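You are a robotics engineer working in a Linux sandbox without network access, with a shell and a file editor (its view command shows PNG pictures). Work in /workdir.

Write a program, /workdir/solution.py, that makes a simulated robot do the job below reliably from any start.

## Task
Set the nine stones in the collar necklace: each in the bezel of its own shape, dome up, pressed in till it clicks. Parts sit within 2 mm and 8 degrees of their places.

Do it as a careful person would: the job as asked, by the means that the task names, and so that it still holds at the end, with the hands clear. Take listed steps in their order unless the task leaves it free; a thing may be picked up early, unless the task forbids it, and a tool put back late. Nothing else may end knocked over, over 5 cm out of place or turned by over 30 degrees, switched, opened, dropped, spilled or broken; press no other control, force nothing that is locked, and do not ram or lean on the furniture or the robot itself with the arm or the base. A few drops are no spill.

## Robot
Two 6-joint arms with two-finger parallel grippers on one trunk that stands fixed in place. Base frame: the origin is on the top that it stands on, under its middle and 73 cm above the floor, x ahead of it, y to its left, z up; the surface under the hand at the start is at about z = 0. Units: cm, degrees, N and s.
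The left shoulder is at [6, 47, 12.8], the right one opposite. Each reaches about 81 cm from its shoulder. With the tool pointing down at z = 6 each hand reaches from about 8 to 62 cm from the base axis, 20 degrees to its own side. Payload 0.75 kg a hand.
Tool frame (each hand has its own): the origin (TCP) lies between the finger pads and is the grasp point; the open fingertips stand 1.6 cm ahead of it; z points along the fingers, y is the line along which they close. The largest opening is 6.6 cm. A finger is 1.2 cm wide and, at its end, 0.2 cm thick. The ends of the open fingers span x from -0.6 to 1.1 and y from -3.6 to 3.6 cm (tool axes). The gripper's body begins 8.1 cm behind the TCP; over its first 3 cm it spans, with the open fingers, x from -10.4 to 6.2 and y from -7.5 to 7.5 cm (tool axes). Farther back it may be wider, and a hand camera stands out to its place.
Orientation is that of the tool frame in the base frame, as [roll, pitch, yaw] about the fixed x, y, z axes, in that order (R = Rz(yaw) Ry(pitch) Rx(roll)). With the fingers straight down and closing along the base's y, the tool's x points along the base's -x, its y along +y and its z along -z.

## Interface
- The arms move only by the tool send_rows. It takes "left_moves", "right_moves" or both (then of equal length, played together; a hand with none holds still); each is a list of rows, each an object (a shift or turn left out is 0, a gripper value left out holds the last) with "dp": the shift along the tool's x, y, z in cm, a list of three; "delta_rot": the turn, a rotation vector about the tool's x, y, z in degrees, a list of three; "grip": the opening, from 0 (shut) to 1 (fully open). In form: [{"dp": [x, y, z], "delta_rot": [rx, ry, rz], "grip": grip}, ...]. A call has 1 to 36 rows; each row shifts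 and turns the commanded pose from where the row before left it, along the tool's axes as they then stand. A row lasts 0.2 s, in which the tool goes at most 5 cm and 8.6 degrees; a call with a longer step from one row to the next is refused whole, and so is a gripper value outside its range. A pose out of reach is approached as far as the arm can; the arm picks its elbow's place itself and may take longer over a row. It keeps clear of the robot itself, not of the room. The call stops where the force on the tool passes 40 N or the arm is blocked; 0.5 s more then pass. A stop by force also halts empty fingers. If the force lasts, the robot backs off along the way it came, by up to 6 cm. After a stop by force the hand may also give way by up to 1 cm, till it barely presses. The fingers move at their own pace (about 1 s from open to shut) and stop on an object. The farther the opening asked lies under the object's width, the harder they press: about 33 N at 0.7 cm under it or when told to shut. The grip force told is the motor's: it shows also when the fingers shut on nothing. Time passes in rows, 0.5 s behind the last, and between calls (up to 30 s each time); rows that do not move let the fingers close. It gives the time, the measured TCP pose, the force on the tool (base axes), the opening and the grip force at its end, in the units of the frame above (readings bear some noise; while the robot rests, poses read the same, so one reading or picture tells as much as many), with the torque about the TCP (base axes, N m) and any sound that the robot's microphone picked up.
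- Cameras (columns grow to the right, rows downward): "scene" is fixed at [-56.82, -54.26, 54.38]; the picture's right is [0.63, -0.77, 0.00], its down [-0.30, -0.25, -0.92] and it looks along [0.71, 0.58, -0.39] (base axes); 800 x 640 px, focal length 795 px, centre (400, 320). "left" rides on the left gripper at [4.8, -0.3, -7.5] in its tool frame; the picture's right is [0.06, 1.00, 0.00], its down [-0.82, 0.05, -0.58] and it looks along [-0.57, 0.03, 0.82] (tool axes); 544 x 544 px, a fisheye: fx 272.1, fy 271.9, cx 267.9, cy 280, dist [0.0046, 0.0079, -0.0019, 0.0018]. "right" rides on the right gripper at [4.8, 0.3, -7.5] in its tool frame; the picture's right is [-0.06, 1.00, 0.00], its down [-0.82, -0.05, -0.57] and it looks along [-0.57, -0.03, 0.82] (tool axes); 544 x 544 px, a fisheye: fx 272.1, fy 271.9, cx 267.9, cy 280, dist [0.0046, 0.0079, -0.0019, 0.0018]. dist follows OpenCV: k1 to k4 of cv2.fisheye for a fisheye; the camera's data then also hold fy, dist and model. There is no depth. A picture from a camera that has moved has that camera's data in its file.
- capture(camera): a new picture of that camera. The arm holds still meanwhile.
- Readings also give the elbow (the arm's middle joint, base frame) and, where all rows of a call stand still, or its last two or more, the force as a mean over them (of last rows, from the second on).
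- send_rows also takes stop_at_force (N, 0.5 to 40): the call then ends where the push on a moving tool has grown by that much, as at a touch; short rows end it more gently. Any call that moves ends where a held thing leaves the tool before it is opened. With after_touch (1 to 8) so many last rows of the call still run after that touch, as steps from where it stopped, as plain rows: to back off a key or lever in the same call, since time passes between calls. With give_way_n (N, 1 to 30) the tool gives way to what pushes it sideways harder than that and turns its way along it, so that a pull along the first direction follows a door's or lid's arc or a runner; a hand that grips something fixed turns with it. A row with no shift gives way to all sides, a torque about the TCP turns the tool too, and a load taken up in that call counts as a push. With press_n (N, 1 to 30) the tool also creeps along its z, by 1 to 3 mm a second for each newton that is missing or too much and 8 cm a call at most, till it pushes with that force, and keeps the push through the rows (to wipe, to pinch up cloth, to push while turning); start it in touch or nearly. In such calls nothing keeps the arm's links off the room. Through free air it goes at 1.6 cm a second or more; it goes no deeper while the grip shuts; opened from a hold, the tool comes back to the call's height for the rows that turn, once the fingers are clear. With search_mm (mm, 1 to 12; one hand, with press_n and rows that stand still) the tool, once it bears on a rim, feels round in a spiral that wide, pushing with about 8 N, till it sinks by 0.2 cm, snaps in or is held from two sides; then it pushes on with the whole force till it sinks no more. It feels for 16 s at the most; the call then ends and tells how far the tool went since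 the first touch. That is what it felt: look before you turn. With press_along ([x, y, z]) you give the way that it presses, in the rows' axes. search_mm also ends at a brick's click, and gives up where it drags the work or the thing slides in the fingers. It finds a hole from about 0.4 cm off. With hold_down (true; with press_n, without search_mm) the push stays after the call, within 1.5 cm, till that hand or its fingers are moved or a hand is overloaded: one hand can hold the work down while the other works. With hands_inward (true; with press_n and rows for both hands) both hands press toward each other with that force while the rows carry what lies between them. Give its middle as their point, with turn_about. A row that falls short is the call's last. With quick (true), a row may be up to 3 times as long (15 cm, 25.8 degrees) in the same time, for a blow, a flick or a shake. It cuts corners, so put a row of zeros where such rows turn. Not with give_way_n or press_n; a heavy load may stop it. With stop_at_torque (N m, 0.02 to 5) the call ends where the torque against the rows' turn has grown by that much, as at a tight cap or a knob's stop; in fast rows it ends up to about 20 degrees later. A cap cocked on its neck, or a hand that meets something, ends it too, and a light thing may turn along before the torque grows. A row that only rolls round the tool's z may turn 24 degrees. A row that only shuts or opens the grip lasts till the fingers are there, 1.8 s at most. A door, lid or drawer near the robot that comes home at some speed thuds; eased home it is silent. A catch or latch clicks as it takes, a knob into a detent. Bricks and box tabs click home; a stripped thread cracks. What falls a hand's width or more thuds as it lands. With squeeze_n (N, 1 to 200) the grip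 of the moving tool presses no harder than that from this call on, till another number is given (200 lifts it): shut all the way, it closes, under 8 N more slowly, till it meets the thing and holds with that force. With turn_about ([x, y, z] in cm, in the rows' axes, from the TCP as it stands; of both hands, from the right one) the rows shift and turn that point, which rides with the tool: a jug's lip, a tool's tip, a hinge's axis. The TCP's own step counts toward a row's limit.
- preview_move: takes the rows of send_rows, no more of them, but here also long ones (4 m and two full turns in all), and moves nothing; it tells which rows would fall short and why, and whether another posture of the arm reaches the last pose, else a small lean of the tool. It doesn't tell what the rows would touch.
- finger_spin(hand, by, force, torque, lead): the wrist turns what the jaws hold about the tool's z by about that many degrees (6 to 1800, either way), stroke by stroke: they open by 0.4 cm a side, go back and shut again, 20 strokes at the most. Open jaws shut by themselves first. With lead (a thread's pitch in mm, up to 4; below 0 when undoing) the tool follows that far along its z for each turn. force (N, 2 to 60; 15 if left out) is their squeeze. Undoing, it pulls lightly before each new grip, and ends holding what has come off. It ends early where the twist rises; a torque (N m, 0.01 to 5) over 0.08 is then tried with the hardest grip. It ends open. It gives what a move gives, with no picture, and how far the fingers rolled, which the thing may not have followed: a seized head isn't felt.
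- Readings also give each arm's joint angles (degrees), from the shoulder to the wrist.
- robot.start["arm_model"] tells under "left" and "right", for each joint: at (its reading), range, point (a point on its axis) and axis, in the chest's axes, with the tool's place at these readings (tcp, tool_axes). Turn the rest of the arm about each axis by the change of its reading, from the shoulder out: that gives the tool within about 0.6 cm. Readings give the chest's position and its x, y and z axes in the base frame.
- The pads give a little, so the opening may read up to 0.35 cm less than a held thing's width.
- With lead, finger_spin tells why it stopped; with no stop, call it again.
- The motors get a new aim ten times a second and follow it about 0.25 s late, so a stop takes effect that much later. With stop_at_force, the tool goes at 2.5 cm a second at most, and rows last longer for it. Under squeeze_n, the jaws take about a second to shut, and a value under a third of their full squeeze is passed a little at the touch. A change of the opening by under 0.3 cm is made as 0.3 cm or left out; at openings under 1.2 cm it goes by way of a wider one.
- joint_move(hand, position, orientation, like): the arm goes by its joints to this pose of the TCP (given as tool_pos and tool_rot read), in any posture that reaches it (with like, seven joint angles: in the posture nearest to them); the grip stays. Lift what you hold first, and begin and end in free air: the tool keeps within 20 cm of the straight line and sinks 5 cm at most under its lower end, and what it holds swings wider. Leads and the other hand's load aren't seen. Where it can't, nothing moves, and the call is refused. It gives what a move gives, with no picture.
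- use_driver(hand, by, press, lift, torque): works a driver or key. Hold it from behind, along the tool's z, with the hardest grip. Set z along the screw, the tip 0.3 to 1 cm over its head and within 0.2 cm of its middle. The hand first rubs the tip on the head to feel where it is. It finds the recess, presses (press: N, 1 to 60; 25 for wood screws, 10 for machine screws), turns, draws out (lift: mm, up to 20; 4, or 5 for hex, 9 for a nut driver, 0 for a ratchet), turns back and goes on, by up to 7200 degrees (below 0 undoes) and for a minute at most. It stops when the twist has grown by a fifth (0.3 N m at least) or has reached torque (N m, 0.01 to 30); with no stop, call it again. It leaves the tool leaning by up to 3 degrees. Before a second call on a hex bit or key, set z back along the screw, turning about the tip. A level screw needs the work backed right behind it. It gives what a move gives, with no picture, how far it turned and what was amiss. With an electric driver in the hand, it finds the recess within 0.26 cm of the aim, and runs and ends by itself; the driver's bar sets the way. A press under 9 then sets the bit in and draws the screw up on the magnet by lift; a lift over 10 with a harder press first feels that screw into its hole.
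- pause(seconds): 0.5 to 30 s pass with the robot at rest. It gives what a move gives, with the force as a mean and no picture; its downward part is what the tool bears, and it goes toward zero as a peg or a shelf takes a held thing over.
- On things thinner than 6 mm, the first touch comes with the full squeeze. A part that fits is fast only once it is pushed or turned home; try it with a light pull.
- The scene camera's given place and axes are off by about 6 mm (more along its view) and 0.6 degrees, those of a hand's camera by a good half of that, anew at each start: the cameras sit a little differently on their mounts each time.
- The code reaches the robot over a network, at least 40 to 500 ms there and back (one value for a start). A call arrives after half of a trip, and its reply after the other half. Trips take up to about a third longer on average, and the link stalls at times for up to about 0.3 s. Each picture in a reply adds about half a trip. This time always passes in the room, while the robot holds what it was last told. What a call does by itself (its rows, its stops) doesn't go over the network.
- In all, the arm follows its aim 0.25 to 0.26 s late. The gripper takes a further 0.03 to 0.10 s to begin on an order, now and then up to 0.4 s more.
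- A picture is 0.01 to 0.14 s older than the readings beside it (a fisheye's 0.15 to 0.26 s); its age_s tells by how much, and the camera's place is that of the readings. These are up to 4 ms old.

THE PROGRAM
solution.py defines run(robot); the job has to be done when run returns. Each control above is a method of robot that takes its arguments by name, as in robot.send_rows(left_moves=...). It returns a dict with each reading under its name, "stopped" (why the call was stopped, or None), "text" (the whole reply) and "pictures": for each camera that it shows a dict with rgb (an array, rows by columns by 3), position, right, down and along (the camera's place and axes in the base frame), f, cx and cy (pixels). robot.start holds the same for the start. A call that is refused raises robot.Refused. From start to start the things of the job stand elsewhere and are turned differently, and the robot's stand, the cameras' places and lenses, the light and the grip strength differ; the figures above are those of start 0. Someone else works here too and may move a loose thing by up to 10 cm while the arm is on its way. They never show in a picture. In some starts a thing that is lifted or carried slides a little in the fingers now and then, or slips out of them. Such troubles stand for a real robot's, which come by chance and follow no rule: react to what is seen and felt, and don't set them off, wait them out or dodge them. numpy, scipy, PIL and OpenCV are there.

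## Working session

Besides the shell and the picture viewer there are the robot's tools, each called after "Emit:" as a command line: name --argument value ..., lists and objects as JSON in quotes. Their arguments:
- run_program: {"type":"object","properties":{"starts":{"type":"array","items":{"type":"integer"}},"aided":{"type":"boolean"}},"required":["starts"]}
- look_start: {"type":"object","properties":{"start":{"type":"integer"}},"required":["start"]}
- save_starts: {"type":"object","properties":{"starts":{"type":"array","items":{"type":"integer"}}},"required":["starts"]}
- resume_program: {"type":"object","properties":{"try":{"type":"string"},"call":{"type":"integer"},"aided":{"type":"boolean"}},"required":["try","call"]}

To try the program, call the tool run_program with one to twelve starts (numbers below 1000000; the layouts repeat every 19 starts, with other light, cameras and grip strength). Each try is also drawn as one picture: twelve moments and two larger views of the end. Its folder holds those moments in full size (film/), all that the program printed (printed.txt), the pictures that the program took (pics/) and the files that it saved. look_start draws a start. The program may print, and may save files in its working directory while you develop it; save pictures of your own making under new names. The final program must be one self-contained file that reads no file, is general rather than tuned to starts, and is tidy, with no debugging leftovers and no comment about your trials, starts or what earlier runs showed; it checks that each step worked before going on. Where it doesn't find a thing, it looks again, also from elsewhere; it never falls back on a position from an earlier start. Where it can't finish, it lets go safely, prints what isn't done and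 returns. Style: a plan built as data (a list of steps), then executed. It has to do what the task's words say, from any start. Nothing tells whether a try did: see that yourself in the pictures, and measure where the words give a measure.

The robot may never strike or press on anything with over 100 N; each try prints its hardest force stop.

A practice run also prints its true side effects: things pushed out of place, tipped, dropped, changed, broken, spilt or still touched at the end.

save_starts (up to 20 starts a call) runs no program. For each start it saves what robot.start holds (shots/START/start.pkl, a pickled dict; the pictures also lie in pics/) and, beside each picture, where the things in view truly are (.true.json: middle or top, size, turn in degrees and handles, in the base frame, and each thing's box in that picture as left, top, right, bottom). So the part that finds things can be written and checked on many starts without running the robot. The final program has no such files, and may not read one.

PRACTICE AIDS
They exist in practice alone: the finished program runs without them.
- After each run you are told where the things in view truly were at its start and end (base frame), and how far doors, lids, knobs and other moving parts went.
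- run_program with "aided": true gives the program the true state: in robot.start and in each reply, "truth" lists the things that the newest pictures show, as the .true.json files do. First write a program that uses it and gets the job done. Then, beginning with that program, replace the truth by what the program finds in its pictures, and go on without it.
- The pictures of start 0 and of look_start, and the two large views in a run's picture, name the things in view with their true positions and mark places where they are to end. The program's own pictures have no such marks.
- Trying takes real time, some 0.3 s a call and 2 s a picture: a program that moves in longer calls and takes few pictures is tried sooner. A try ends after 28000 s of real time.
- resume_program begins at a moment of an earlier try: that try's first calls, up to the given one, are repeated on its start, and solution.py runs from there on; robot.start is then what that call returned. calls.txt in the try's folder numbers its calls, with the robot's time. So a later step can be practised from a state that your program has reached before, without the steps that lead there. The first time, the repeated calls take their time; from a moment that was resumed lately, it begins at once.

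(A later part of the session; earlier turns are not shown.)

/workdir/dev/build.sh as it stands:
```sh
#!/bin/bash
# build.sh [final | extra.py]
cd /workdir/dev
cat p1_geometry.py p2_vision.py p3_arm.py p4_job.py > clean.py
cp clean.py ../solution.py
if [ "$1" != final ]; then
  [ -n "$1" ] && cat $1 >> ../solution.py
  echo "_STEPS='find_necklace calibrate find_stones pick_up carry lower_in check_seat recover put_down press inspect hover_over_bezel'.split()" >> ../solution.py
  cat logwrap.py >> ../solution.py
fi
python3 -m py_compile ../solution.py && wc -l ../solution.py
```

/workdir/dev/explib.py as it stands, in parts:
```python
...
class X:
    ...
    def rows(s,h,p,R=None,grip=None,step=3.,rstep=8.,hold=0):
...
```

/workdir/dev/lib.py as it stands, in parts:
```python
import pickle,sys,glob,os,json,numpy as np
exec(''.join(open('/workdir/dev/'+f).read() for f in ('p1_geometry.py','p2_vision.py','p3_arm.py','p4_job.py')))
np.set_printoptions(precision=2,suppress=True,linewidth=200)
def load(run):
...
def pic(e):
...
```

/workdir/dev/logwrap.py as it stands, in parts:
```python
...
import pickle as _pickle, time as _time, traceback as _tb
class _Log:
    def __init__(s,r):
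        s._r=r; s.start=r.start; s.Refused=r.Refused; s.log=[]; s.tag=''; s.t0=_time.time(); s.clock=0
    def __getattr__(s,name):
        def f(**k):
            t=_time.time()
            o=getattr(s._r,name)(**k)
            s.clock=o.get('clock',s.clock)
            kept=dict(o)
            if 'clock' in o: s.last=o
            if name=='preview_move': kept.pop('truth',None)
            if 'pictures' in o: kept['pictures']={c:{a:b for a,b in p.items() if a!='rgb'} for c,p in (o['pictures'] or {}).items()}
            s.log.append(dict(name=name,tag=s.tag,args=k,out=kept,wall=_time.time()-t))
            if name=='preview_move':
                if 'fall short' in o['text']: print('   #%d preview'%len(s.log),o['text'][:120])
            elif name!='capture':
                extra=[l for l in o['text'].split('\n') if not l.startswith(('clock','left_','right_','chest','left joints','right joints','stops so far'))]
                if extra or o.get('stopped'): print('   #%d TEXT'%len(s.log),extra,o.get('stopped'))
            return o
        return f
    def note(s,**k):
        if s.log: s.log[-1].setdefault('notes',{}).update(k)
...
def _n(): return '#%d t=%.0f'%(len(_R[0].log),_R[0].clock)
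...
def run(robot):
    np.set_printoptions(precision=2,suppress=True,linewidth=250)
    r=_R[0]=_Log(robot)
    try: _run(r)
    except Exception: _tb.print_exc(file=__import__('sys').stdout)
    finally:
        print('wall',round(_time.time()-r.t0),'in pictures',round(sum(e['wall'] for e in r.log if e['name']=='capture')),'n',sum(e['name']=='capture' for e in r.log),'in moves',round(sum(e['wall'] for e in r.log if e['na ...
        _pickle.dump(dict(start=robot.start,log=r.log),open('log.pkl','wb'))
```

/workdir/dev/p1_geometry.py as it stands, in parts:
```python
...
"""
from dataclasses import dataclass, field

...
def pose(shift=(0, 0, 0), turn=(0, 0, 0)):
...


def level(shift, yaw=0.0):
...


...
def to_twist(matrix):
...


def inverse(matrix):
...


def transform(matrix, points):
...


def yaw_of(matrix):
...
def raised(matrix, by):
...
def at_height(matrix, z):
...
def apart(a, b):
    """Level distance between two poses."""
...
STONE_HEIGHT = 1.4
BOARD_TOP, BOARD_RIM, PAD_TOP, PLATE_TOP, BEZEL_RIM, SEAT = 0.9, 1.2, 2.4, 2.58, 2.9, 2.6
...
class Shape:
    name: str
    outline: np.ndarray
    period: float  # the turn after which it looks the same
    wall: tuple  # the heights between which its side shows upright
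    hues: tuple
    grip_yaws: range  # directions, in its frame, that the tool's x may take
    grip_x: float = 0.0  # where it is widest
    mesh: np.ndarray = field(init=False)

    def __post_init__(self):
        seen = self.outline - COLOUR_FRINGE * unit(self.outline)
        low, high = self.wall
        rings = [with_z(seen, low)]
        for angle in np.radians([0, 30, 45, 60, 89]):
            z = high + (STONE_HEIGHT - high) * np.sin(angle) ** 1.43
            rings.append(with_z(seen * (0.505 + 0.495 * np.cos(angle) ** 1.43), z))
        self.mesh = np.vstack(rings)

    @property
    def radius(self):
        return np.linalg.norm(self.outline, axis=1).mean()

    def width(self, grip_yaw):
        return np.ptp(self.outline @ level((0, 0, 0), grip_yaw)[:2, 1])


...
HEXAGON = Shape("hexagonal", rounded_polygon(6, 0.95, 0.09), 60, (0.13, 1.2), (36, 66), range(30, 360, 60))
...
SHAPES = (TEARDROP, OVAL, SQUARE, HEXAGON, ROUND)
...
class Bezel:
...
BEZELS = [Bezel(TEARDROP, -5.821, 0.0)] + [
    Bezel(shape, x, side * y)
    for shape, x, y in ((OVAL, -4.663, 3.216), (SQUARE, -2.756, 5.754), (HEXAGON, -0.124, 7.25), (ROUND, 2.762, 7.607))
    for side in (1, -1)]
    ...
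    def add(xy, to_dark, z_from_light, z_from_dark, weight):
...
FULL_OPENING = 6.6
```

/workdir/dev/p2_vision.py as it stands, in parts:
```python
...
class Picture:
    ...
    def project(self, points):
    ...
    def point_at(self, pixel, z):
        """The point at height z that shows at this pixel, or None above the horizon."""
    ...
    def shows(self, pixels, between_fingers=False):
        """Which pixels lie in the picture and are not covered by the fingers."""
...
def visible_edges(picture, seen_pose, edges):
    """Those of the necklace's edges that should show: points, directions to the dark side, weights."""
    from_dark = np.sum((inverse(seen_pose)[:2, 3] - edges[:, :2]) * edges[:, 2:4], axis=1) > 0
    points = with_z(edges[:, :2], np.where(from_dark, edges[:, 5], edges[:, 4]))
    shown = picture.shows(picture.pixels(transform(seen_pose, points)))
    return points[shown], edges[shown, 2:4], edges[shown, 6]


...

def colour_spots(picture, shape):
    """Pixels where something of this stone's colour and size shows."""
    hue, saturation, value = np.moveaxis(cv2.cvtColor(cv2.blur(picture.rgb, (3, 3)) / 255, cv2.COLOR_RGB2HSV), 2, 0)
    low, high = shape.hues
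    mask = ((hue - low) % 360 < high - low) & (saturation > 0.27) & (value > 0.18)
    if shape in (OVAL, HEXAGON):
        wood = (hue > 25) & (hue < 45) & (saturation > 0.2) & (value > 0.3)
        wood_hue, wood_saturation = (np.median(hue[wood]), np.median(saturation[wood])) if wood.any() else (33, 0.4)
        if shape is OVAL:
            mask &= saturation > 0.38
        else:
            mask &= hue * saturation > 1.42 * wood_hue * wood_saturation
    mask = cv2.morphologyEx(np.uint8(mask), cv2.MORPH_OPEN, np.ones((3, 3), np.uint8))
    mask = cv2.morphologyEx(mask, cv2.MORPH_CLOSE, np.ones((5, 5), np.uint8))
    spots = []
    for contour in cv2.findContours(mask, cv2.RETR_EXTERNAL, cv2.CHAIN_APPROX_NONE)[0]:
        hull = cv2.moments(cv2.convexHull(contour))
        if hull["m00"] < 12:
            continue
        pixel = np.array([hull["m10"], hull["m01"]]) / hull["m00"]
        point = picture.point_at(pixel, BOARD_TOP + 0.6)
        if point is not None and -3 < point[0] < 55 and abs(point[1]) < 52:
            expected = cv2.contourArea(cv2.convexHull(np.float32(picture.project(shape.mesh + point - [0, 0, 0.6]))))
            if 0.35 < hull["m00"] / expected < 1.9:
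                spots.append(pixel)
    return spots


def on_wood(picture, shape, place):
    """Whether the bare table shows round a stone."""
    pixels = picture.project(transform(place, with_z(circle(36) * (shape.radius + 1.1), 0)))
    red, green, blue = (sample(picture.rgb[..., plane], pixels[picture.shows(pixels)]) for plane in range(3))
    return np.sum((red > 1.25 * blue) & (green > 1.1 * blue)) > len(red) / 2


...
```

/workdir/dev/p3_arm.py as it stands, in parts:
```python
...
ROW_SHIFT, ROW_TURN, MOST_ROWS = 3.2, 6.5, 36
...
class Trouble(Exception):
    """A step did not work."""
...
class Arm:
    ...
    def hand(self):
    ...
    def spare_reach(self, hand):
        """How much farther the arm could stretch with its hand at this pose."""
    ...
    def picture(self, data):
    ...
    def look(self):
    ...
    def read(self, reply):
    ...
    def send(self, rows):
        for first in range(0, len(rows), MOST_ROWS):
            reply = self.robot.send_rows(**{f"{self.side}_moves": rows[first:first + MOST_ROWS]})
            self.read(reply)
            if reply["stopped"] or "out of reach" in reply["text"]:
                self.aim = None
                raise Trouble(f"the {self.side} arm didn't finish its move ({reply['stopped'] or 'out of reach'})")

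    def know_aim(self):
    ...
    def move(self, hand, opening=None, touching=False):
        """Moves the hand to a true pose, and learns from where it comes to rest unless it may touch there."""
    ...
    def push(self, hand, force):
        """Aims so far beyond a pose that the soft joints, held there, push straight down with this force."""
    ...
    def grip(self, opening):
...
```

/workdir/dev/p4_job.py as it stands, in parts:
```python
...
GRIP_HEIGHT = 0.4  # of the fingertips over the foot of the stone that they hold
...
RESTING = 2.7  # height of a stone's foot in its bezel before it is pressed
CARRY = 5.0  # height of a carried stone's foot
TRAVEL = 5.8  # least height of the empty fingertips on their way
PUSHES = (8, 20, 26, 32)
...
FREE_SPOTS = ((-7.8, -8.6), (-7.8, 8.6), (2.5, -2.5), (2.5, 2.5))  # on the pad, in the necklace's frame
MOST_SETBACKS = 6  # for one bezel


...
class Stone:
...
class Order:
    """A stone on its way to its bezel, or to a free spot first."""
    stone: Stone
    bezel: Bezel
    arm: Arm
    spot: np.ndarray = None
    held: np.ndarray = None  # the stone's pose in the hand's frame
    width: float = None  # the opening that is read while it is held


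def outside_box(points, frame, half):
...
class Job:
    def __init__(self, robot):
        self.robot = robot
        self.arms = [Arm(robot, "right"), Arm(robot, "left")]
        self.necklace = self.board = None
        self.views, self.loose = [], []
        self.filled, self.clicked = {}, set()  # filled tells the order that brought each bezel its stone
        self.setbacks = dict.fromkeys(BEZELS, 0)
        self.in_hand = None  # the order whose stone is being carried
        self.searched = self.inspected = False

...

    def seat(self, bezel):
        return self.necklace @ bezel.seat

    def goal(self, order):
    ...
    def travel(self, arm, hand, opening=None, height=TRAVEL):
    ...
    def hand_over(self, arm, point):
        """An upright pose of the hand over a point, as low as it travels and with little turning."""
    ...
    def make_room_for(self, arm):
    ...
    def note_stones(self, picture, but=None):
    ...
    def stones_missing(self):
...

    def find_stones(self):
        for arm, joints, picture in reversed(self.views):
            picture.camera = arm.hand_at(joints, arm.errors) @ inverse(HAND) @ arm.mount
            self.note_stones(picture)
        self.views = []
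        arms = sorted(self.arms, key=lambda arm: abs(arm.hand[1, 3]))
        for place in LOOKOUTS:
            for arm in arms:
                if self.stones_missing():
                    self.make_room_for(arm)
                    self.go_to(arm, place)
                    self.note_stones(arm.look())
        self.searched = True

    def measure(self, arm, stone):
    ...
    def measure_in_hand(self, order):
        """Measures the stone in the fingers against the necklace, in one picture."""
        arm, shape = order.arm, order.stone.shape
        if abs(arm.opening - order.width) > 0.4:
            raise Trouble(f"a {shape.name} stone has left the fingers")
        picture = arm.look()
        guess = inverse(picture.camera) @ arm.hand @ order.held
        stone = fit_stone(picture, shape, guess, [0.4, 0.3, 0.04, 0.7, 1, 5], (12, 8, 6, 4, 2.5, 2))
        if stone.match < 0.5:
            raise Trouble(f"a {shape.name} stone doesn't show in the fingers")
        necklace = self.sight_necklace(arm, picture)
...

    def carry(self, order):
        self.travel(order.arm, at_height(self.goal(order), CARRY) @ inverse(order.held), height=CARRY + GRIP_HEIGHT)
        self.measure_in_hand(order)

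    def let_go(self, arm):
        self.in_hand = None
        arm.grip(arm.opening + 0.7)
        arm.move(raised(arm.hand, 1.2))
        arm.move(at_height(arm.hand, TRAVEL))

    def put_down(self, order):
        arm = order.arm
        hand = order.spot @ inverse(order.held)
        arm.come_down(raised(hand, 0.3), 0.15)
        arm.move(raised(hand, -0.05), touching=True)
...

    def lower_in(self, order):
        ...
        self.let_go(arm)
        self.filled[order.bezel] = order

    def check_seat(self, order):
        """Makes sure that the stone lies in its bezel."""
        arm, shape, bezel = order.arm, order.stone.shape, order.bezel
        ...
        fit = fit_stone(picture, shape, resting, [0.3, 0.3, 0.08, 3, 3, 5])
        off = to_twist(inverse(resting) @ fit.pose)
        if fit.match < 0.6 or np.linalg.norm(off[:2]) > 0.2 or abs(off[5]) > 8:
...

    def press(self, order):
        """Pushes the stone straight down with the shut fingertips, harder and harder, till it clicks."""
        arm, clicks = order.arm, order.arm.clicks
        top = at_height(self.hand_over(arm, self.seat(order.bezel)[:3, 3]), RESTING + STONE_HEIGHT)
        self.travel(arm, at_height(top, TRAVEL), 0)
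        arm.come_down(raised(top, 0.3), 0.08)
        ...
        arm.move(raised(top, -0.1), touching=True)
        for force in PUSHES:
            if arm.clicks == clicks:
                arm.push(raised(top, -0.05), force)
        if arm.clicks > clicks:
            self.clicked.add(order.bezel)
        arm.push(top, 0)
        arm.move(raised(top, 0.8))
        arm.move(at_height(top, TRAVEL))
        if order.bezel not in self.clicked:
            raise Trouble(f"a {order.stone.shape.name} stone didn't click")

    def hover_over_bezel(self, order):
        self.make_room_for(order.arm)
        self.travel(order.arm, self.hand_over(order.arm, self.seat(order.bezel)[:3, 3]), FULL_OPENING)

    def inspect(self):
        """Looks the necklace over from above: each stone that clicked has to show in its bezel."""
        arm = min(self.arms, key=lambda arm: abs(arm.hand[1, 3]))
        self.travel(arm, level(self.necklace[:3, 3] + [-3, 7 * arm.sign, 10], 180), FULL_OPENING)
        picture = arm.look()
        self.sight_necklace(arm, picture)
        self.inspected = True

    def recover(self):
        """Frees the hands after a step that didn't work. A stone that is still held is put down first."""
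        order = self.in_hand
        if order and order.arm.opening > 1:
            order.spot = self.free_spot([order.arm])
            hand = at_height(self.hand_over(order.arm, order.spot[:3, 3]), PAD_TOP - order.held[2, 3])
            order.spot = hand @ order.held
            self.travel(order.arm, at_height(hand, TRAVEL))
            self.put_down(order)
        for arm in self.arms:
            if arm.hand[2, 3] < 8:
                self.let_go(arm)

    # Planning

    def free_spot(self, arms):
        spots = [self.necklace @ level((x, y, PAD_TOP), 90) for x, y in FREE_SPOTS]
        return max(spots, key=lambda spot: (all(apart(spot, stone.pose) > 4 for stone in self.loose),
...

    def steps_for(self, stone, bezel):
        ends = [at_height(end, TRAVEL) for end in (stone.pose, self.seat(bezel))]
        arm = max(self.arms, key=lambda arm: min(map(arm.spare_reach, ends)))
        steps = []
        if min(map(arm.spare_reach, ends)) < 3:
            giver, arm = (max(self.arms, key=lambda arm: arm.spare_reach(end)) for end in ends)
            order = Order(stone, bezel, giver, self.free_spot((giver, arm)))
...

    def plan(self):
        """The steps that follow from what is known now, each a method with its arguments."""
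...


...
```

View /workdir/v/m.png

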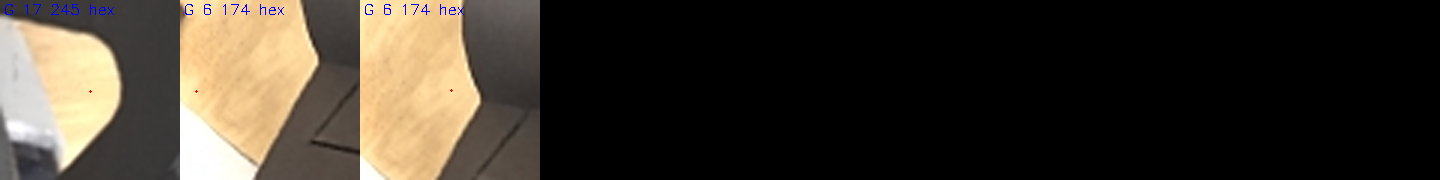

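```bash
cd /workdir/dev; cat > ev7.py <<'E'
from lib import *
import lib
src=open('p2_vision.py').read(); a=src.index('def colour_spots'); b=src.index('def on_wood'); base=src[a:b]
variants={'base':base,
 'h48':base.replace("mask &= hue * saturation > 1.42 * wood_hue * wood_saturation","mask &= (hue * saturation > 1.42 * wood_hue * wood_saturation) | (hue > 50)"),
 'h48s':base.replace("mask &= hue * saturation > 1.42 * wood_hue * wood_saturation","mask &= (hue * saturation > 1.42 * wood_hue * wood_saturation) | (hue > 47)"),
 }
F={}
for k,s in variants.items():
    g=dict(vars(lib)); exec(s.replace('spots.append(pixel)','spots.append((pixel,hull["m00"]/expected))').replace('0.35 <','0.1 <'),g); F[k]=g['colour_spots']
T={k:[] for k in F}; G={k:[] for k in F}
for run in [r for r in sorted(os.listdir('../runs')) if r[:3] in sys.argv[1:]]:
    L=load(run)
    N=[e['notes']['necklace'] for e in L['log'] if e.get('notes',{}).get('necklace') is not None][0]
    C=np.array([t for e in L['log'] for t in e['out'].get('truth',[]) if 'collar' in t['name']][0]['centre'])*[1,1,0]
    for e in L['log']:
        if e['name']!='capture' or 'camera' not in e.get('notes',{}) or e['tag']=='carry': continue
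        P=pic(e); sh=HEXAGON
        cs=[transform(N,np.array(t['centre'])-C) for t in e['out']['truth'] if sh.name in t['name']]
        for k,f in F.items():
            spots=f(P,sh)
            for px,r in spots:
                if min([np.linalg.norm(P.point_at(px,c[2])-c) for c in cs]+[9])>3: G[k].append(r)
            for c in cs:
                q=P.project(sh.mesh+c-[0,0,.7])
                if P.shows(q).all(): T[k].append(max([r for px,r in spots if np.linalg.norm(P.point_at(px,c[2])-c)<2]+[0]))
for k in F: print(k,len(T[k]),np.sort(T[k])[:12],'ghosts',len(G[k]),np.sort(G[k])[::-1][:20])
E
python3 ev7.py 015 016
```

```text
base 128 [0.54 0.57 0.58 0.63 0.65 0.79 0.82 0.83 0.86 0.86 0.86 0.89] ghosts 4 [1.29 1.2  0.67 0.2 ]
h48 128 [0.63 0.65 0.73 0.77 0.82 0.83 0.86 0.86 0.87 0.89 0.9  0.91] ghosts 84 [1.5  1.38 1.29 1.29 1.23 1.2  1.08 1.05 1.02 1.01 0.91 0.89 0.82 0.82 0.8  0.76 0.71 0.67 0.67 0.61]
h48s 128 [0.63 0.65 0.74 0.82 0.82 0.83 0.86 0.86 0.89 0.89 0.93 0.93] ghosts 191 [1.88 1.86 1.86 1.64 1.53 1.52 1.5  1.48 1.44 1.33 1.29 1.28 1.24 1.2  1.15 1.08 1.06 1.04 1.01 1.01]
```

```bash
cd /workdir/dev; grep -h " mount " ../runs/01[56]_*/printed.txt | sed 's/.*\[(\(.*\), array.*/\1/' | sort -n | head -5 | tr '\n' ' '; grep -h "calib pts" ../runs/01[56]_*/printed.txt | awk '{print $8, $6}' | sort -n | head -5 | tr '\n' ';'; for d in ../runs/01[56]_*; do echo -n "$(grep -c 'calib pts' $d/printed.txt)/$(grep -cE 'STEP (carry|check_seat|inspect)' $d/printed.txt) "; done; python3 - <<'E'
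def sub(f,a,b,n=1):
    s=open(f).read(); assert s.count(a)==n,(f,a,s.count(a)); open(f,'w').write(s.replace(a,b))
def between(f,a,b,new):
    s=open(f).read(); i=s.index(a); j=s.index(b,i) if b else len(s); open(f,'w').write(s[:i]+new+s[j:])
sub('p2_vision.py','0.35 < hull','0.25 < hull')
j='p4_job.py'
sub(j,"MOST_SETBACKS = 6  # for one bezel\n","MOST_SETBACKS = 6  # for one bezel or one arm\nMOST_PLANS = 80\n")
sub(j,"        self.setbacks = dict.fromkeys(BEZELS, 0)\n","        self.setbacks = Counter()\n")
sub('p1_geometry.py',"from dataclasses import","from collections import Counter\nfrom dataclasses import")
sub(j,"""    width: float = None  # the opening that is read while it is held
""","""    width: float = None  # the opening that is read while it is held
    clicks: int = None  # how many the arm had heard before the stone went in
""")
sub(j,"[0.4, 0.3, 0.04, 0.7, 1, 5]","[0.2, 0.2, 0.12, 1.5, 1.5, 5]")
between(j,"    def carry(self, order):","    def let_go",'''    def carry(self, order):
        arm = order.arm
        for _ in range(3):
            self.travel(arm, at_height(self.goal(order), CARRY) @ inverse(order.held), height=CARRY + GRIP_HEIGHT)
            self.measure_in_hand(order)
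            if apart(arm.hand @ order.held, self.goal(order)) < 0.9:
                return
        raise Trouble(f"a {order.stone.shape.name} stone didn't get over its place")

''')
sub(j,"""        arm = order.arm
        for attempt in range(3):
""","""        arm, order.clicks = order.arm, order.arm.clicks
        for attempt in range(3):
""")
sub(j,"""        self.filled[order.bezel] = order

""","""        self.filled[order.bezel] = order
        self.inspected = False

""")
between(j,"        off = to_twist(inverse(resting) @ fit.pose)","    def press(",'''        off = inverse(resting) @ fit.pose
        if fit.match < 0.6 or np.linalg.norm(transform(off, (0, 0, 1))[:2]) > 0.22 or abs(yaw_of(off)) > 8:
            self.vacate(bezel)
            self.note_stones(picture)
            raise Trouble(f"a {shape.name} stone isn't in its bezel")

    def vacate(self, bezel):
        del self.filled[bezel]
        self.clicked.discard(bezel)
        self.searched = False

''')
sub(j,"""        arm, clicks = order.arm, order.arm.clicks
        top = at_height(self.hand_over(arm, self.seat(order.bezel)[:3, 3]), RESTING + STONE_HEIGHT)
""","""        arm, bezel = order.arm, order.bezel
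        top = at_height(self.hand_over(arm, self.seat(bezel)[:3, 3]), RESTING + STONE_HEIGHT)
""")
between(j,"        for force in PUSHES:","    # Planning",'''        for force in PUSHES:
            if arm.clicks == order.clicks:
                arm.push(raised(top, -0.05), force)
        on_rim = arm.hand[2, 3] > top[2, 3] + 0.05
        arm.push(top, 0)
        if arm.clicks > order.clicks:
            self.clicked.add(bezel)
        elif on_rim:
            self.vacate(bezel)
            self.loose.append(Stone(bezel.shape, at_height(self.seat(bezel), RESTING)))
        arm.move(raised(top, 0.8))
        arm.move(at_height(top, TRAVEL))
        if bezel not in self.clicked:
            raise Trouble(f"a {bezel.shape.name} stone didn't click")

    def return_to_bezel(self, order):
        order.clicks = order.arm.clicks
        self.make_room_for(order.arm)
        self.travel(order.arm, self.hand_over(order.arm, self.seat(order.bezel)[:3, 3]), FULL_OPENING)

    def shows_filled(self, picture, bezel):
        middle = raised(self.seat(bezel), STONE_HEIGHT / 2)[:3, 3]
        return any(np.linalg.norm(picture.point_at(pixel, middle[2]) - middle) < 0.9
                   for pixel in colour_spots(picture, bezel.shape))

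    def inspect(self):
        """Looks the necklace over from above, and from near by where a stone doesn't show in its bezel."""
        self.inspected = True
        arm = min(self.ready_arms, key=lambda arm: abs(arm.hand[1, 3]))
        self.travel(arm, level(self.necklace[:3, 3] + [2, 7 * arm.sign, 10], 180), FULL_OPENING)
        overview = arm.look()
        for bezel, order in list(self.filled.items()):
            if not self.shows_filled(overview, bezel):
                self.return_to_bezel(order)
                if not self.shows_filled(order.arm.look(), bezel):
                    self.vacate(bezel)

    def set_aside(self, order):
        """Puts the stone on a free spot of the pad, if it is still between the fingers."""
        arm = order.arm
        arm.grip(0)
        if arm.opening < 1:
            self.in_hand = None
            return
        point = self.free_spot([arm])[:3, 3]
        order.spot = level(point, yaw_of(self.hand_over(arm, point) @ order.held))
        self.travel(arm, at_height(order.spot, CARRY) @ inverse(order.held))
        self.put_down(order)

''')
sub(j,"""    def seat(self, bezel):
""","""    @property
    def ready_arms(self):
        return [arm for arm in self.arms if arm.calibrated]

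    def seat(self, bezel):
""")
sub(j,"        arms = sorted(self.arms, key=lambda arm: abs(arm.hand[1, 3]))\n","        arms = sorted(self.ready_arms, key=lambda arm: abs(arm.hand[1, 3]))\n")
sub(j,"        arm = max(self.arms, key=lambda arm: min(map(arm.spare_reach, ends)))","        arm = max(self.ready_arms, key=lambda arm: min(map(arm.spare_reach, ends)))")
sub(j,"(max(self.arms, key=lambda arm: arm.spare_reach(end))","(max(self.ready_arms, key=lambda arm: arm.spare_reach(end))")
sub(j,"    def find_stones(self):\n","    def find_stones(self):\n        self.searched = True\n")
sub(j,"                    self.note_stones(arm.look())\n        self.searched = True\n","                    self.note_stones(arm.look())\n")
between(j,"    def plan(self):",None,'''    def freeing_steps(self):
        """These follow a step that left a stone in the fingers or a hand down among the things."""
        if self.in_hand:
            return [(self.set_aside, self.in_hand)]
        return [(self.let_go, arm) for arm in self.arms if arm.hand[2, 3] < TRAVEL - 0.6]

    def scouting_steps(self):
        steps = [(step, arm) for arm in reversed(self.arms) for step in (self.find_necklace, self.calibrate)
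                 if not arm.calibrated and self.setbacks[arm] < MOST_SETBACKS]
        if steps or (self.ready_arms and self.stones_missing() and not self.searched):
            steps.append((self.find_stones,))
        return steps

    def setting_steps(self):
        """Stones in bezels are pressed first; of the others, those on the pad and those of the arm at work."""
        wanted = [bezel for bezel in BEZELS if bezel not in self.clicked and self.setbacks[bezel] < MOST_SETBACKS]
        steps = [(step, self.filled[bezel]) for bezel in wanted if bezel in self.filled
                 for step in (self.return_to_bezel, self.check_seat, self.press)]
        errands = []
        for shape in SHAPES:
            bezels = [bezel for bezel in wanted if bezel.shape is shape and bezel not in self.filled]
            stones = [stone for stone in self.loose if stone.shape is shape]
            ways = np.reshape([apart(self.seat(bezel), stone.pose) ** 2 for bezel in bezels for stone in stones],
                              (len(bezels), len(stones)))
            errands += [self.steps_for(stones[s], bezels[b]) for b, s in zip(*optimize.linear_sum_assignment(ways))]
        at_work = min(self.arms, key=lambda arm: abs(arm.hand[1, 3]))
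        errands.sort(key=lambda errand: (errand[0][1].stone.pose[2, 3] < PAD_TOP - 0.5,
                                         sum(order.arm is not at_work for _, order in (errand[0], errand[-1]))))
        return steps + [step for errand in errands for step in errand]

    def checking_steps(self):
        return [(self.inspect,)] if self.filled and not self.inspected else []

    def plan(self):
        """The steps that follow from what is known now, each a method with its arguments."""
        return self.freeing_steps() or self.scouting_steps() or self.setting_steps() or self.checking_steps()

    def execute(self, plan):
        """Takes the steps in their order, up to the first that doesn't work."""
        for step, *arguments in plan:
            try:
                step(*arguments)
            except (Trouble, self.robot.Refused) as trouble:
                print(f"Setback: {trouble}.")
                self.setbacks.update(subject.bezel if isinstance(subject, Order) else subject for subject in arguments)
                return

    def report(self):
        for bezel in BEZELS:
            if bezel not in self.clicked:
                state = "its stone hasn't clicked" if bezel in self.filled else "it is empty"
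                print(f"Not done: a {bezel.shape.name} bezel; {state}.")
        print(f"{len(self.clicked)} of {len(BEZELS)} stones are set.")


def run(robot):
    job = Job(robot)
    for _ in range(MOST_PLANS):
        plan = job.plan()
        if not plan:
            break
        job.execute(plan)
    job.execute(job.freeing_steps())
    for arm in job.arms:
        job.execute([(job.park, arm)])
    job.report()
''')
a='p3_arm.py'
sub(a,"""        for first in range(0, len(rows), MOST_ROWS):
            reply = self.robot.send_rows(**{f"{self.side}_moves": rows[first:first + MOST_ROWS]})
            self.read(reply)
            if reply["stopped"] or "out of reach" in reply["text"]:
                self.aim = None
                raise Trouble(f"the {self.side} arm didn't finish its move ({reply['stopped'] or 'out of reach'})")
""","""        aim, self.aim = self.aim, None
        for first in range(0, len(rows), MOST_ROWS):
            reply = self.robot.send_rows(**{f"{self.side}_moves": rows[first:first + MOST_ROWS]})
            self.read(reply)
            if reply["stopped"] or "out of reach" in reply["text"]:
                raise Trouble(f"the {self.side} arm didn't finish its move ({reply['stopped'] or 'out of reach'})")
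        self.aim = aim
""")
sub('build.sh',"check_seat recover put_down press inspect hover_over_bezel","check_seat set_aside put_down press inspect return_to_bezel")
s=open('logwrap.py').read()
s=s.replace("print(","_p(").replace("class _Log:","""_TRACE=[]
def _p(*a): _TRACE.append(' '.join(str(x) for x in a))
_print=print
def print(*a): _print(_n(),*a); _p(*a)
class _Log:""",1).replace("        _p('wall'","        print('wall'").replace("        _pickle.dump(","        open('trace.txt','w').write('\\n'.join(_TRACE)+'\\n')\n        _pickle.dump(")
open('logwrap.py','w').write(s)
E
./build.sh; grep -n "print" logwrap.py | cut -c1-140; grep -n "def calibrated" -A2 p3_arm.py
```

```text
0.62 0.62 0.67 0.7 0.72 0.81 408;0.82 279;0.83 239;0.83 270;0.83 273;25/19 25/19 25/20 25/19 25/19 25/20 25/19 25/19 25/19 25/19 26/20 25/19 25/19 25/19 25/19 27/21 25/19 25/19 1393 ../solution.py
7:_print=print
8:def print(*a): _print(_n(),*a); _p(*a)
78:    np.set_printoptions(precision=2,suppress=True,linewidth=250)
81:    except Exception: _tb.print_exc(file=__import__('sys').stdout)
83:        print('wall',round(_time.time()-r.t0),'in pictures',round(sum(e['wall'] for e in r.log if e['name']=='capture')),'n',sum(e['name'
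181:    def calibrated(self):
182-        return len(self.sightings) >= 3 and bool(self.finger_fits)
183-
```

```bash
cd /workdir/dev; python3 - <<'E'
s=open('p4_job.py').read(); a="""    def return_to_bezel(self, order):
        order.clicks = order.arm.clicks
"""; assert a in s; open('p4_job.py','w').write(s.replace(a,"    def return_to_bezel(self, order):\n"))
E
./build.sh; python3 -m pyflakes clean.py 2>&1 | head
```

```text
1392 ../solution.py
python3.13: No module named pyflakes
```

Emit:
run_program --starts '[100,101,102,103,104,105,106,107,108,109,110,112]'

```text
start 100: the program ran to its end; ended at 475 s after 356 calls; force stops 0; side effects: none; picture: runs/017_start100/film.png
truly, at the start (base frame, cm): teardrop stone middle [22.5, -27.0, 1.6], turned -55.0 degrees; oval stone middle [20.3, 12.0, 1.6], turned -29.0 degrees; oval stone middle [15.5, -21.0, 1.6], turned -70.0 degrees; square stone middle [32.6, -22.5, 1.6], turned -118.0 degrees; square stone middle [16.2, 25.5, 0.7], turned -73.0 degrees; hexagonal stone middle [24.6, 11.6, 1.6], turned 36.0 degrees; hexagonal stone middle [20.3, -19.6, 1.6], turned -143.0 degrees; round stone middle [33.9, 12.8, 1.6], turned -115.0 degrees; round stone middle [15.0, -27.5, 1.6], turned -90.0 degrees; collar necklace middle [22.5, -5.5, 1.9], turned -90.0 degrees; grey bead board middle [22.5, -5.5, 0.6], turned -90.0 degrees
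truly, at the end (base frame, cm): teardrop stone middle [16.7, -5.5, 3.3], turned -92.0 degrees; oval stone middle [17.8, -2.3, 3.3], turned 90.0 degrees; oval stone middle [17.8, -8.7, 3.3], turned -91.0 degrees; square stone middle [19.7, -11.2, 3.3], turned 1.0 degrees; square stone middle [19.7, 0.2, 3.3], turned 180.0 degrees; hexagonal stone middle [22.4, 1.7, 3.3], turned 30.0 degrees; hexagonal stone middle [22.4, -12.7, 3.3], turned -89.0 degrees; round stone middle [25.2, 2.1, 3.3], turned -130.0 degrees; round stone middle [25.2, -13.1, 3.3], turned -73.0 degrees
#356 t=475 9 of 9 stones are set.
#356 t=475 wall 1359 in pictures 651 n 34 in moves 684 clock 475.2

start 101: the program ran to its end; ended at 587 s after 363 calls; force stops 0; side effects: none; picture: runs/017_start101/film.png
truly, at the start (base frame, cm): teardrop stone middle [22.5, -17.0, 1.6], turned -55.0 degrees; oval stone middle [32.6, 23.0, 1.6], turned 33.0 degrees; oval stone middle [29.1, -9.7, 1.6], turned -177.0 degrees; square stone middle [22.3, -9.7, 1.6], turned -114.0 degrees; square stone middle [15.6, 29.6, 1.6], turned -1.0 degrees; hexagonal stone middle [15.3, 20.8, 1.6], turned 24.0 degrees; hexagonal stone middle [27.4, -16.6, 1.6], turned -149.0 degrees; round stone middle [23.1, 19.3, 1.6], turned 12.0 degrees; round stone middle [13.8, -15.3, 1.6], turned -166.0 degrees; collar necklace middle [22.5, 4.5, 1.9], turned -90.0 degrees; grey bead board middle [22.5, 4.5, 0.6], turned -90.0 degrees
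truly, at the end (base frame, cm): teardrop stone middle [16.7, 4.5, 3.3], turned -91.0 degrees; oval stone middle [17.8, 7.7, 3.3], turned -90.0 degrees; oval stone middle [17.8, 1.3, 3.3], turned -91.0 degrees; square stone middle [19.7, -1.2, 3.3], turned 2.0 degrees; square stone middle [19.7, 10.2, 3.3], turned -90.0 degrees; hexagonal stone middle [22.4, 11.7, 3.3], turned -30.0 degrees; hexagonal stone middle [22.4, -2.7, 3.3], turned -90.0 degrees; round stone middle [25.2, 12.1, 3.3], turned -2.0 degrees; round stone middle [25.2, -3.1, 3.3], turned -151.0 degrees
#363 t=586 9 of 9 stones are set.
#363 t=586 wall 1489 in pictures 664 n 34 in moves 801 clock 586.4

start 102: the program ran to its end; ended at 507 s after 343 calls; force stops 0; side effects: none; picture: runs/017_start102/film.png
truly, at the start (base frame, cm): teardrop stone middle [18.5, -16.6, 1.6], turned 2.0 degrees; oval stone middle [32.5, 13.6, 1.6], turned -135.0 degrees; oval stone middle [14.4, -18.6, 1.6], turned -4.0 degrees; square stone middle [33.6, -14.4, 1.6], turned -45.0 degrees; square stone middle [16.2, 29.7, 0.7], turned -8.0 degrees; hexagonal stone middle [20.9, 19.6, 1.6], turned 172.0 degrees; hexagonal stone middle [28.5, -20.3, 1.6], turned -93.0 degrees; round stone middle [27.7, 16.9, 1.6], turned -85.0 degrees; round stone middle [15.0, -22.5, 1.6], turned -90.0 degrees; collar necklace middle [22.5, -0.5, 1.9], turned -90.0 degrees; grey bead board middle [22.5, -0.5, 0.6], turned -90.0 degrees
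truly, at the end (base frame, cm): teardrop stone middle [16.7, -0.5, 3.3], turned -91.0 degrees; oval stone middle [17.8, 2.7, 3.3], turned 90.0 degrees; oval stone middle [17.8, -3.7, 3.3], turned 89.0 degrees; square stone middle [19.7, -6.2, 3.3], turned 90.0 degrees; square stone middle [19.7, 5.2, 3.3], turned -90.0 degrees; hexagonal stone middle [22.4, 6.7, 3.3], turned 151.0 degrees; hexagonal stone middle [22.4, -7.7, 3.3], turned -30.0 degrees; round stone middle [25.2, 7.1, 3.3], turned -104.0 degrees; round stone middle [25.2, -8.1, 3.3], turned -77.0 degrees
#343 t=507 9 of 9 stones are set.
#343 t=507 wall 1379 in pictures 669 n 34 in moves 687 clock 507.1

start 103: the program ran to its end; ended at 714 s after 458 calls; force stops 0; side effects: none; picture: runs/017_start103/film.png
truly, at the start (base frame, cm): teardrop stone middle [22.5, -12.0, 1.6], turned -55.0 degrees; oval stone middle [20.9, 30.8, 1.6], turned 38.0 degrees; oval stone middle [17.4, -4.4, 1.6], turned -178.0 degrees; square stone middle [27.9, -10.3, 1.6], turned -65.0 degrees; square stone middle [13.4, 34.1, 1.6], turned -137.0 degrees; hexagonal stone middle [26.6, 24.5, 1.6], turned 174.0 degrees; hexagonal stone middle [28.1, -5.1, 1.6], turned -23.0 degrees; round stone middle [31.5, 24.0, 1.6], turned 13.0 degrees; round stone middle [15.0, -12.5, 1.6], turned -90.0 degrees; collar necklace middle [22.5, 9.5, 1.9], turned -90.0 degrees; grey bead board middle [22.5, 9.5, 0.6], turned -90.0 degrees
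truly, at the end (base frame, cm): teardrop stone middle [16.7, 9.5, 3.3], turned -90.0 degrees; oval stone middle [17.8, 12.7, 3.3], turned -89.0 degrees; oval stone middle [17.8, 6.3, 3.3], turned 90.0 degrees; square stone middle [19.7, 3.7, 3.3], turned -89.0 degrees; square stone middle [19.7, 15.2, 3.3], turned -90.0 degrees; hexagonal stone middle [22.4, 16.7, 3.3], turned 29.0 degrees; hexagonal stone middle [22.4, 2.3, 3.3], turned 150.0 degrees; round stone middle [25.3, 17.1, 3.3], turned 2.0 degrees; round stone middle [25.3, 1.9, 3.3], turned -74.0 degrees; collar necklace middle [22.5, 9.5, 1.9], turned -90.0 degrees; grey bead board middle [22.5, 9.5, 0.6], turned -90.0 degrees
#30 t=54 Setback: the necklace wasn't found.
#301 t=507 Setback: the left arm didn't finish its move (stopped in row 12 (left hand): the arm was blocked (arm near the robot's body); the commanded pose is now the measured one).
#458 t=713 9 of 9 stones are set.
#458 t=713 wall 1744 in pictures 797 n 44 in moves 913 clock 713.4

start 104: the program ran to its end; ended at 483 s after 379 calls; force stops 0; side effects: none; picture: runs/017_start104/film.png
truly, at the start (base frame, cm): teardrop stone middle [19.8, -24.4, 1.6], turned 41.0 degrees; oval stone middle [20.8, 15.8, 1.6], turned 105.0 degrees; oval stone middle [14.2, -20.3, 1.6], turned 67.0 degrees; square stone middle [21.0, -19.6, 1.6], turned -159.0 degrees; square stone middle [11.8, 19.2, 1.6], turned -145.0 degrees; hexagonal stone middle [24.9, 11.9, 1.6], turned -178.0 degrees; hexagonal stone middle [30.0, -21.0, 1.6], turned -54.0 degrees; round stone middle [30.4, 14.7, 1.6], turned -4.0 degrees; round stone middle [15.0, -27.5, 1.6], turned -90.0 degrees; collar necklace middle [22.5, -5.5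, 1.9], turned -90.0 degrees; grey bead board middle [22.5, -5.5, 0.6], turned -90.0 degrees
truly, at the end (base frame, cm): teardrop stone middle [16.7, -5.5, 3.3], turned -90.0 degrees; oval stone middle [17.8, -2.3, 3.3], turned -90.0 degrees; oval stone middle [17.8, -8.7, 3.3], turned 90.0 degrees; square stone middle [19.7, -11.2, 3.3], turned -90.0 degrees; square stone middle [19.7, 0.2, 3.3], turned 90.0 degrees; hexagonal stone middle [22.3, 1.7, 3.3], turned 149.0 degrees; hexagonal stone middle [22.4, -12.7, 3.3], turned -29.0 degrees; round stone middle [25.2, 2.1, 3.3], turned -18.0 degrees; round stone middle [25.2, -13.1, 3.3], turned -74.0 degrees
#37 t=61 Setback: the grip on a teardrop stone failed.
#379 t=483 9 of 9 stones are set.
#379 t=483 wall 1438 in pictures 729 n 36 in moves 685 clock 483.2

start 105: the program ran to its end; ended at 459 s after 339 calls; force stops 0; side effects: none; picture: runs/017_start105/film.png
truly, at the start (base frame, cm): teardrop stone middle [24.5, -21.8, 1.6], turned -141.0 degrees; oval stone middle [16.3, 17.5, 1.6], turned 41.0 degrees; oval stone middle [15.0, -21.2, 1.6], turned 99.0 degrees; square stone middle [22.1, -15.6, 1.6], turned 16.0 degrees; square stone middle [8.1, 27.0, 0.7], turned -176.0 degrees; hexagonal stone middle [25.5, 21.0, 1.6], turned -80.0 degrees; hexagonal stone middle [32.1, -22.5, 1.6], turned 106.0 degrees; round stone middle [31.2, 20.4, 1.6], turned -150.0 degrees; round stone middle [19.0, -23.0, 1.6], turned 120.0 degrees
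truly, at the end (base frame, cm): teardrop stone middle [16.7, -0.5, 3.3], turned -91.0 degrees; oval stone middle [17.8, 2.7, 3.3], turned -92.0 degrees; oval stone middle [17.8, -3.7, 3.3], turned 90.0 degrees; square stone middle [19.7, -6.2, 3.3], turned 90.0 degrees; square stone middle [19.7, 5.3, 3.3], turned 89.0 degrees; hexagonal stone middle [22.4, 6.8, 3.3], turned -149.0 degrees; hexagonal stone middle [22.4, -7.7, 3.3], turned 150.0 degrees; round stone middle [25.2, 7.1, 3.3], turned -156.0 degrees; round stone middle [25.2, -8.1, 3.3], turned 135.0 degrees
#339 t=459 9 of 9 stones are set.
#339 t=459 wall 1359 in pictures 656 n 34 in moves 681 clock 459.2

start 106: the program ran to its end; ended at 514 s after 346 calls; force stops 0; side effects: none; picture: runs/017_start106/film.png
truly, at the start (base frame, cm): teardrop stone middle [22.5, -14.0, 1.6], turned -76.0 degrees; oval stone middle [16.0, 24.0, 1.6], turned -77.0 degrees; oval stone middle [14.0, -12.9, 1.6], turned 170.0 degrees; square stone middle [29.0, -13.0, 1.6], turned -106.0 degrees; square stone middle [20.2, 27.0, 1.6], turned 109.0 degrees; hexagonal stone middle [25.5, 26.0, 1.6], turned -80.0 degrees; hexagonal stone middle [33.1, -10.6, 1.6], turned 149.0 degrees; round stone middle [20.6, 22.1, 1.6], turned 22.0 degrees; round stone middle [15.0, -17.5, 1.6], turned -90.0 degrees; collar necklace middle [22.5, 4.5, 1.9], turned -90.0 degrees; grey bead board middle [22.5, 4.5, 0.6], turned -90.0 degrees
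truly, at the end (base frame, cm): teardrop stone middle [16.7, 4.5, 3.3], turned -90.0 degrees; oval stone middle [17.8, 7.7, 3.3], turned 91.0 degrees; oval stone middle [17.8, 1.3, 3.3], turned -89.0 degrees; square stone middle [19.7, -1.3, 3.3], turned 0.0 degrees; square stone middle [19.7, 10.2, 3.3], turned -1.0 degrees; hexagonal stone middle [22.4, 11.7, 3.3], turned -150.0 degrees; hexagonal stone middle [22.4, -2.7, 3.3], turned -150.0 degrees; round stone middle [25.2, 12.1, 3.3], turned 3.0 degrees; round stone middle [25.2, -3.1, 3.3], turned -78.0 degrees
#346 t=514 9 of 9 stones are set.
#346 t=514 wall 1443 in pictures 690 n 35 in moves 730 clock 514.2

start 107: the program ran to its end; ended at 414 s after 331 calls; force stops 0; side effects: none; picture: runs/017_start107/film.png
truly, at the start (base frame, cm): teardrop stone middle [22.5, -27.0, 1.6], turned -55.0 degrees; oval stone middle [16.7, 14.5, 1.6], turned 135.0 degrees; oval stone middle [18.6, -19.9, 1.6], turned 50.0 degrees; square stone middle [32.9, -25.5, 1.6], turned 179.0 degrees; square stone middle [10.2, 25.0, 0.7], turned 42.0 degrees; hexagonal stone middle [33.6, 14.2, 1.6], turned 67.0 degrees; hexagonal stone middle [14.4, -19.6, 1.6], turned 97.0 degrees; round stone middle [26.5, 14.2, 1.6], turned -133.0 degrees; round stone middle [17.8, -28.5, 1.6], turned -45.0 degrees
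truly, at the end (base frame, cm): teardrop stone middle [16.7, -5.5, 3.3], turned -91.0 degrees; oval stone middle [17.8, -2.3, 3.3], turned -90.0 degrees; oval stone middle [17.8, -8.7, 3.3], turned 89.0 degrees; square stone middle [19.7, -11.2, 3.3], turned -90.0 degrees; square stone middle [19.7, 0.2, 3.3], turned 91.0 degrees; hexagonal stone middle [22.4, 1.7, 3.3], turned -150.0 degrees; hexagonal stone middle [22.4, -12.7, 3.3], turned 150.0 degrees; round stone middle [25.2, 2.1, 3.3], turned -147.0 degrees; round stone middle [25.2, -13.1, 3.3], turned -28.0 degrees
#331 t=414 9 of 9 stones are set.
#331 t=414 wall 1316 in pictures 672 n 34 in moves 622 clock 414.2

start 108: the program ran to its end; ended at 460 s after 365 calls; force stops 0; side effects: none; picture: runs/017_start108/film.png
truly, at the start (base frame, cm): teardrop stone middle [20.3, -27.1, 1.6], turned -163.0 degrees; oval stone middle [30.0, 13.8, 1.6], turned -50.0 degrees; oval stone middle [19.9, -19.4, 1.6], turned 41.0 degrees; square stone middle [33.6, -19.9, 1.6], turned 176.0 degrees; square stone middle [14.4, 24.8, 0.7], turned -124.0 degrees; hexagonal stone middle [21.4, 14.1, 1.6], turned -37.0 degrees; hexagonal stone middle [29.2, -22.8, 1.6], turned 30.0 degrees; round stone middle [25.5, 7.9, 1.6], turned -40.0 degrees; round stone middle [15.0, -27.5, 1.6], turned -90.0 degrees
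truly, at the end (base frame, cm): teardrop stone middle [16.7, -5.5, 3.3], turned -91.0 degrees; oval stone middle [17.8, -2.3, 3.3], turned 89.0 degrees; oval stone middle [17.8, -8.7, 3.3], turned 89.0 degrees; square stone middle [19.7, -11.2, 3.3], turned -90.0 degrees; square stone middle [19.7, 0.2, 3.3], turned -1.0 degrees; hexagonal stone middle [22.4, 1.7, 3.3], turned 90.0 degrees; hexagonal stone middle [22.4, -12.7, 3.3], turned 90.0 degrees; round stone middle [25.2, 2.1, 3.3], turned -83.0 degrees; round stone middle [25.2, -13.1, 3.3], turned -93.0 degrees
#365 t=460 9 of 9 stones are set.
#365 t=460 wall 1355 in pictures 655 n 35 in moves 674 clock 460.1

start 109: the program ran to its end; ended at 447 s after 329 calls; force stops 0; side effects: none; picture: runs/017_start109/film.png
truly, at the start (base frame, cm): teardrop stone middle [32.0, -21.5, 1.6], turned 139.0 degrees; oval stone middle [21.0, 10.2, 1.6], turned 155.0 degrees; oval stone middle [24.4, -25.2, 1.6], turned -97.0 degrees; square stone middle [23.0, -19.3, 1.6], turned 152.0 degrees; square stone middle [11.6, 19.7, 1.6], turned -45.0 degrees; hexagonal stone middle [15.0, 11.4, 1.6], turned -149.0 degrees; hexagonal stone middle [15.5, -21.6, 1.6], turned -137.0 degrees; round stone middle [33.8, 15.9, 1.6], turned -63.0 degrees; round stone middle [15.0, -27.5, 1.6], turned -90.0 degrees
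truly, at the end (base frame, cm): teardrop stone middle [16.7, -5.5, 3.3], turned -91.0 degrees; oval stone middle [17.8, -2.3, 3.3], turned -90.0 degrees; oval stone middle [17.8, -8.7, 3.3], turned -90.0 degrees; square stone middle [19.7, -11.2, 3.3], turned -89.0 degrees; square stone middle [19.7, 0.2, 3.3], turned 0.0 degrees; hexagonal stone middle [22.4, 1.7, 3.3], turned -30.0 degrees; hexagonal stone middle [22.4, -12.7, 3.3], turned -90.0 degrees; round stone middle [25.2, 2.1, 3.3], turned -84.0 degrees; round stone middle [25.2, -13.1, 3.3], turned -73.0 degrees
#329 t=447 9 of 9 stones are set.
#329 t=447 wall 1380 in pictures 697 n 34 in moves 661 clock 447.3

start 110: the program ran to its end; ended at 481 s after 359 calls; force stops 0; side effects: none; picture: runs/017_start110/film.png
truly, at the start (base frame, cm): teardrop stone middle [19.3, -26.9, 1.6], turned 175.0 degrees; oval stone middle [33.3, 12.3, 1.6], turned 75.0 degrees; oval stone middle [32.1, -24.0, 1.6], turned 94.0 degrees; square stone middle [22.5, -21.6, 1.6], turned -173.0 degrees; square stone middle [6.3, 15.3, 0.7], turned 52.0 degrees; hexagonal stone middle [16.1, 12.3, 1.6], turned -17.0 degrees; hexagonal stone middle [27.2, -26.1, 1.6], turned 171.0 degrees; round stone middle [30.9, 16.0, 1.6], turned -147.0 degrees; round stone middle [30.5, -30.7, 1.6], turned 98.0 degrees; collar necklace middle [22.5, -5.5, 1.9], turned -90.0 degrees; grey bead board middle [22.5, -5.5, 0.6], turned -90.0 degrees
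truly, at the end (base frame, cm): teardrop stone middle [16.7, -5.5, 3.3], turned -91.0 degrees; oval stone middle [17.8, -2.3, 3.3], turned -90.0 degrees; oval stone middle [17.8, -8.7, 3.3], turned 87.0 degrees; square stone middle [19.7, -11.2, 3.3], turned -91.0 degrees; square stone middle [19.7, 0.3, 3.3], turned 1.0 degrees; hexagonal stone middle [22.4, 1.8, 3.3], turned -30.0 degrees; hexagonal stone middle [22.4, -12.7, 3.3], turned -150.0 degrees; round stone middle [25.2, 2.1, 3.3], turned -160.0 degrees; round stone middle [25.2, -13.1, 3.3], turned 114.0 degrees
#359 t=481 9 of 9 stones are set.
#359 t=481 wall 1390 in pictures 685 n 36 in moves 681 clock 480.8

start 112: the program ran to its end; ended at 570 s after 382 calls; force stops 0; side effects: none; picture: runs/017_start112/film.png
truly, at the start (base frame, cm): teardrop stone middle [29.9, -9.4, 1.6], turned -149.0 degrees; oval stone middle [15.0, 27.0, 1.6], turned -50.0 degrees; oval stone middle [19.5, -6.7, 1.6], turned 177.0 degrees; square stone middle [15.8, -5.3, 1.6], turned -110.0 degrees; square stone middle [17.2, 34.5, 1.6], turned 170.0 degrees; hexagonal stone middle [28.0, 30.1, 1.6], turned 110.0 degrees; hexagonal stone middle [24.9, -4.9, 1.6], turned -10.0 degrees; round stone middle [27.6, 23.3, 1.6], turned -116.0 degrees; round stone middle [15.0, -12.5, 1.6], turned -90.0 degrees; collar necklace middle [22.5, 9.5, 1.9], turned -90.0 degrees; grey bead board middle [22.5, 9.5, 0.6], turned -90.0 degrees
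truly, at the end (base frame, cm): teardrop stone middle [16.7, 9.5, 3.3], turned -90.0 degrees; oval stone middle [17.8, 12.7, 3.3], turned -90.0 degrees; oval stone middle [17.8, 6.3, 3.3], turned -91.0 degrees; square stone middle [19.7, 3.8, 3.3], turned 180.0 degrees; square stone middle [19.7, 15.2, 3.3], turned -91.0 degrees; hexagonal stone middle [22.4, 16.7, 3.3], turned -30.0 degrees; hexagonal stone middle [22.4, 2.3, 3.3], turned -150.0 degrees; round stone middle [25.2, 17.1, 3.3], turned -132.0 degrees; round stone middle [25.2, 1.9, 3.3], turned -75.0 degrees; collar necklace middle [22.5, 9.5, 1.9], turned -90.0 degrees; grey bead board middle [22.5, 9.5, 0.6], turned -90.0 degrees
#382 t=570 9 of 9 stones are set.
#382 t=570 wall 1522 in pictures 678 n 36 in moves 817 clock 569.8
```

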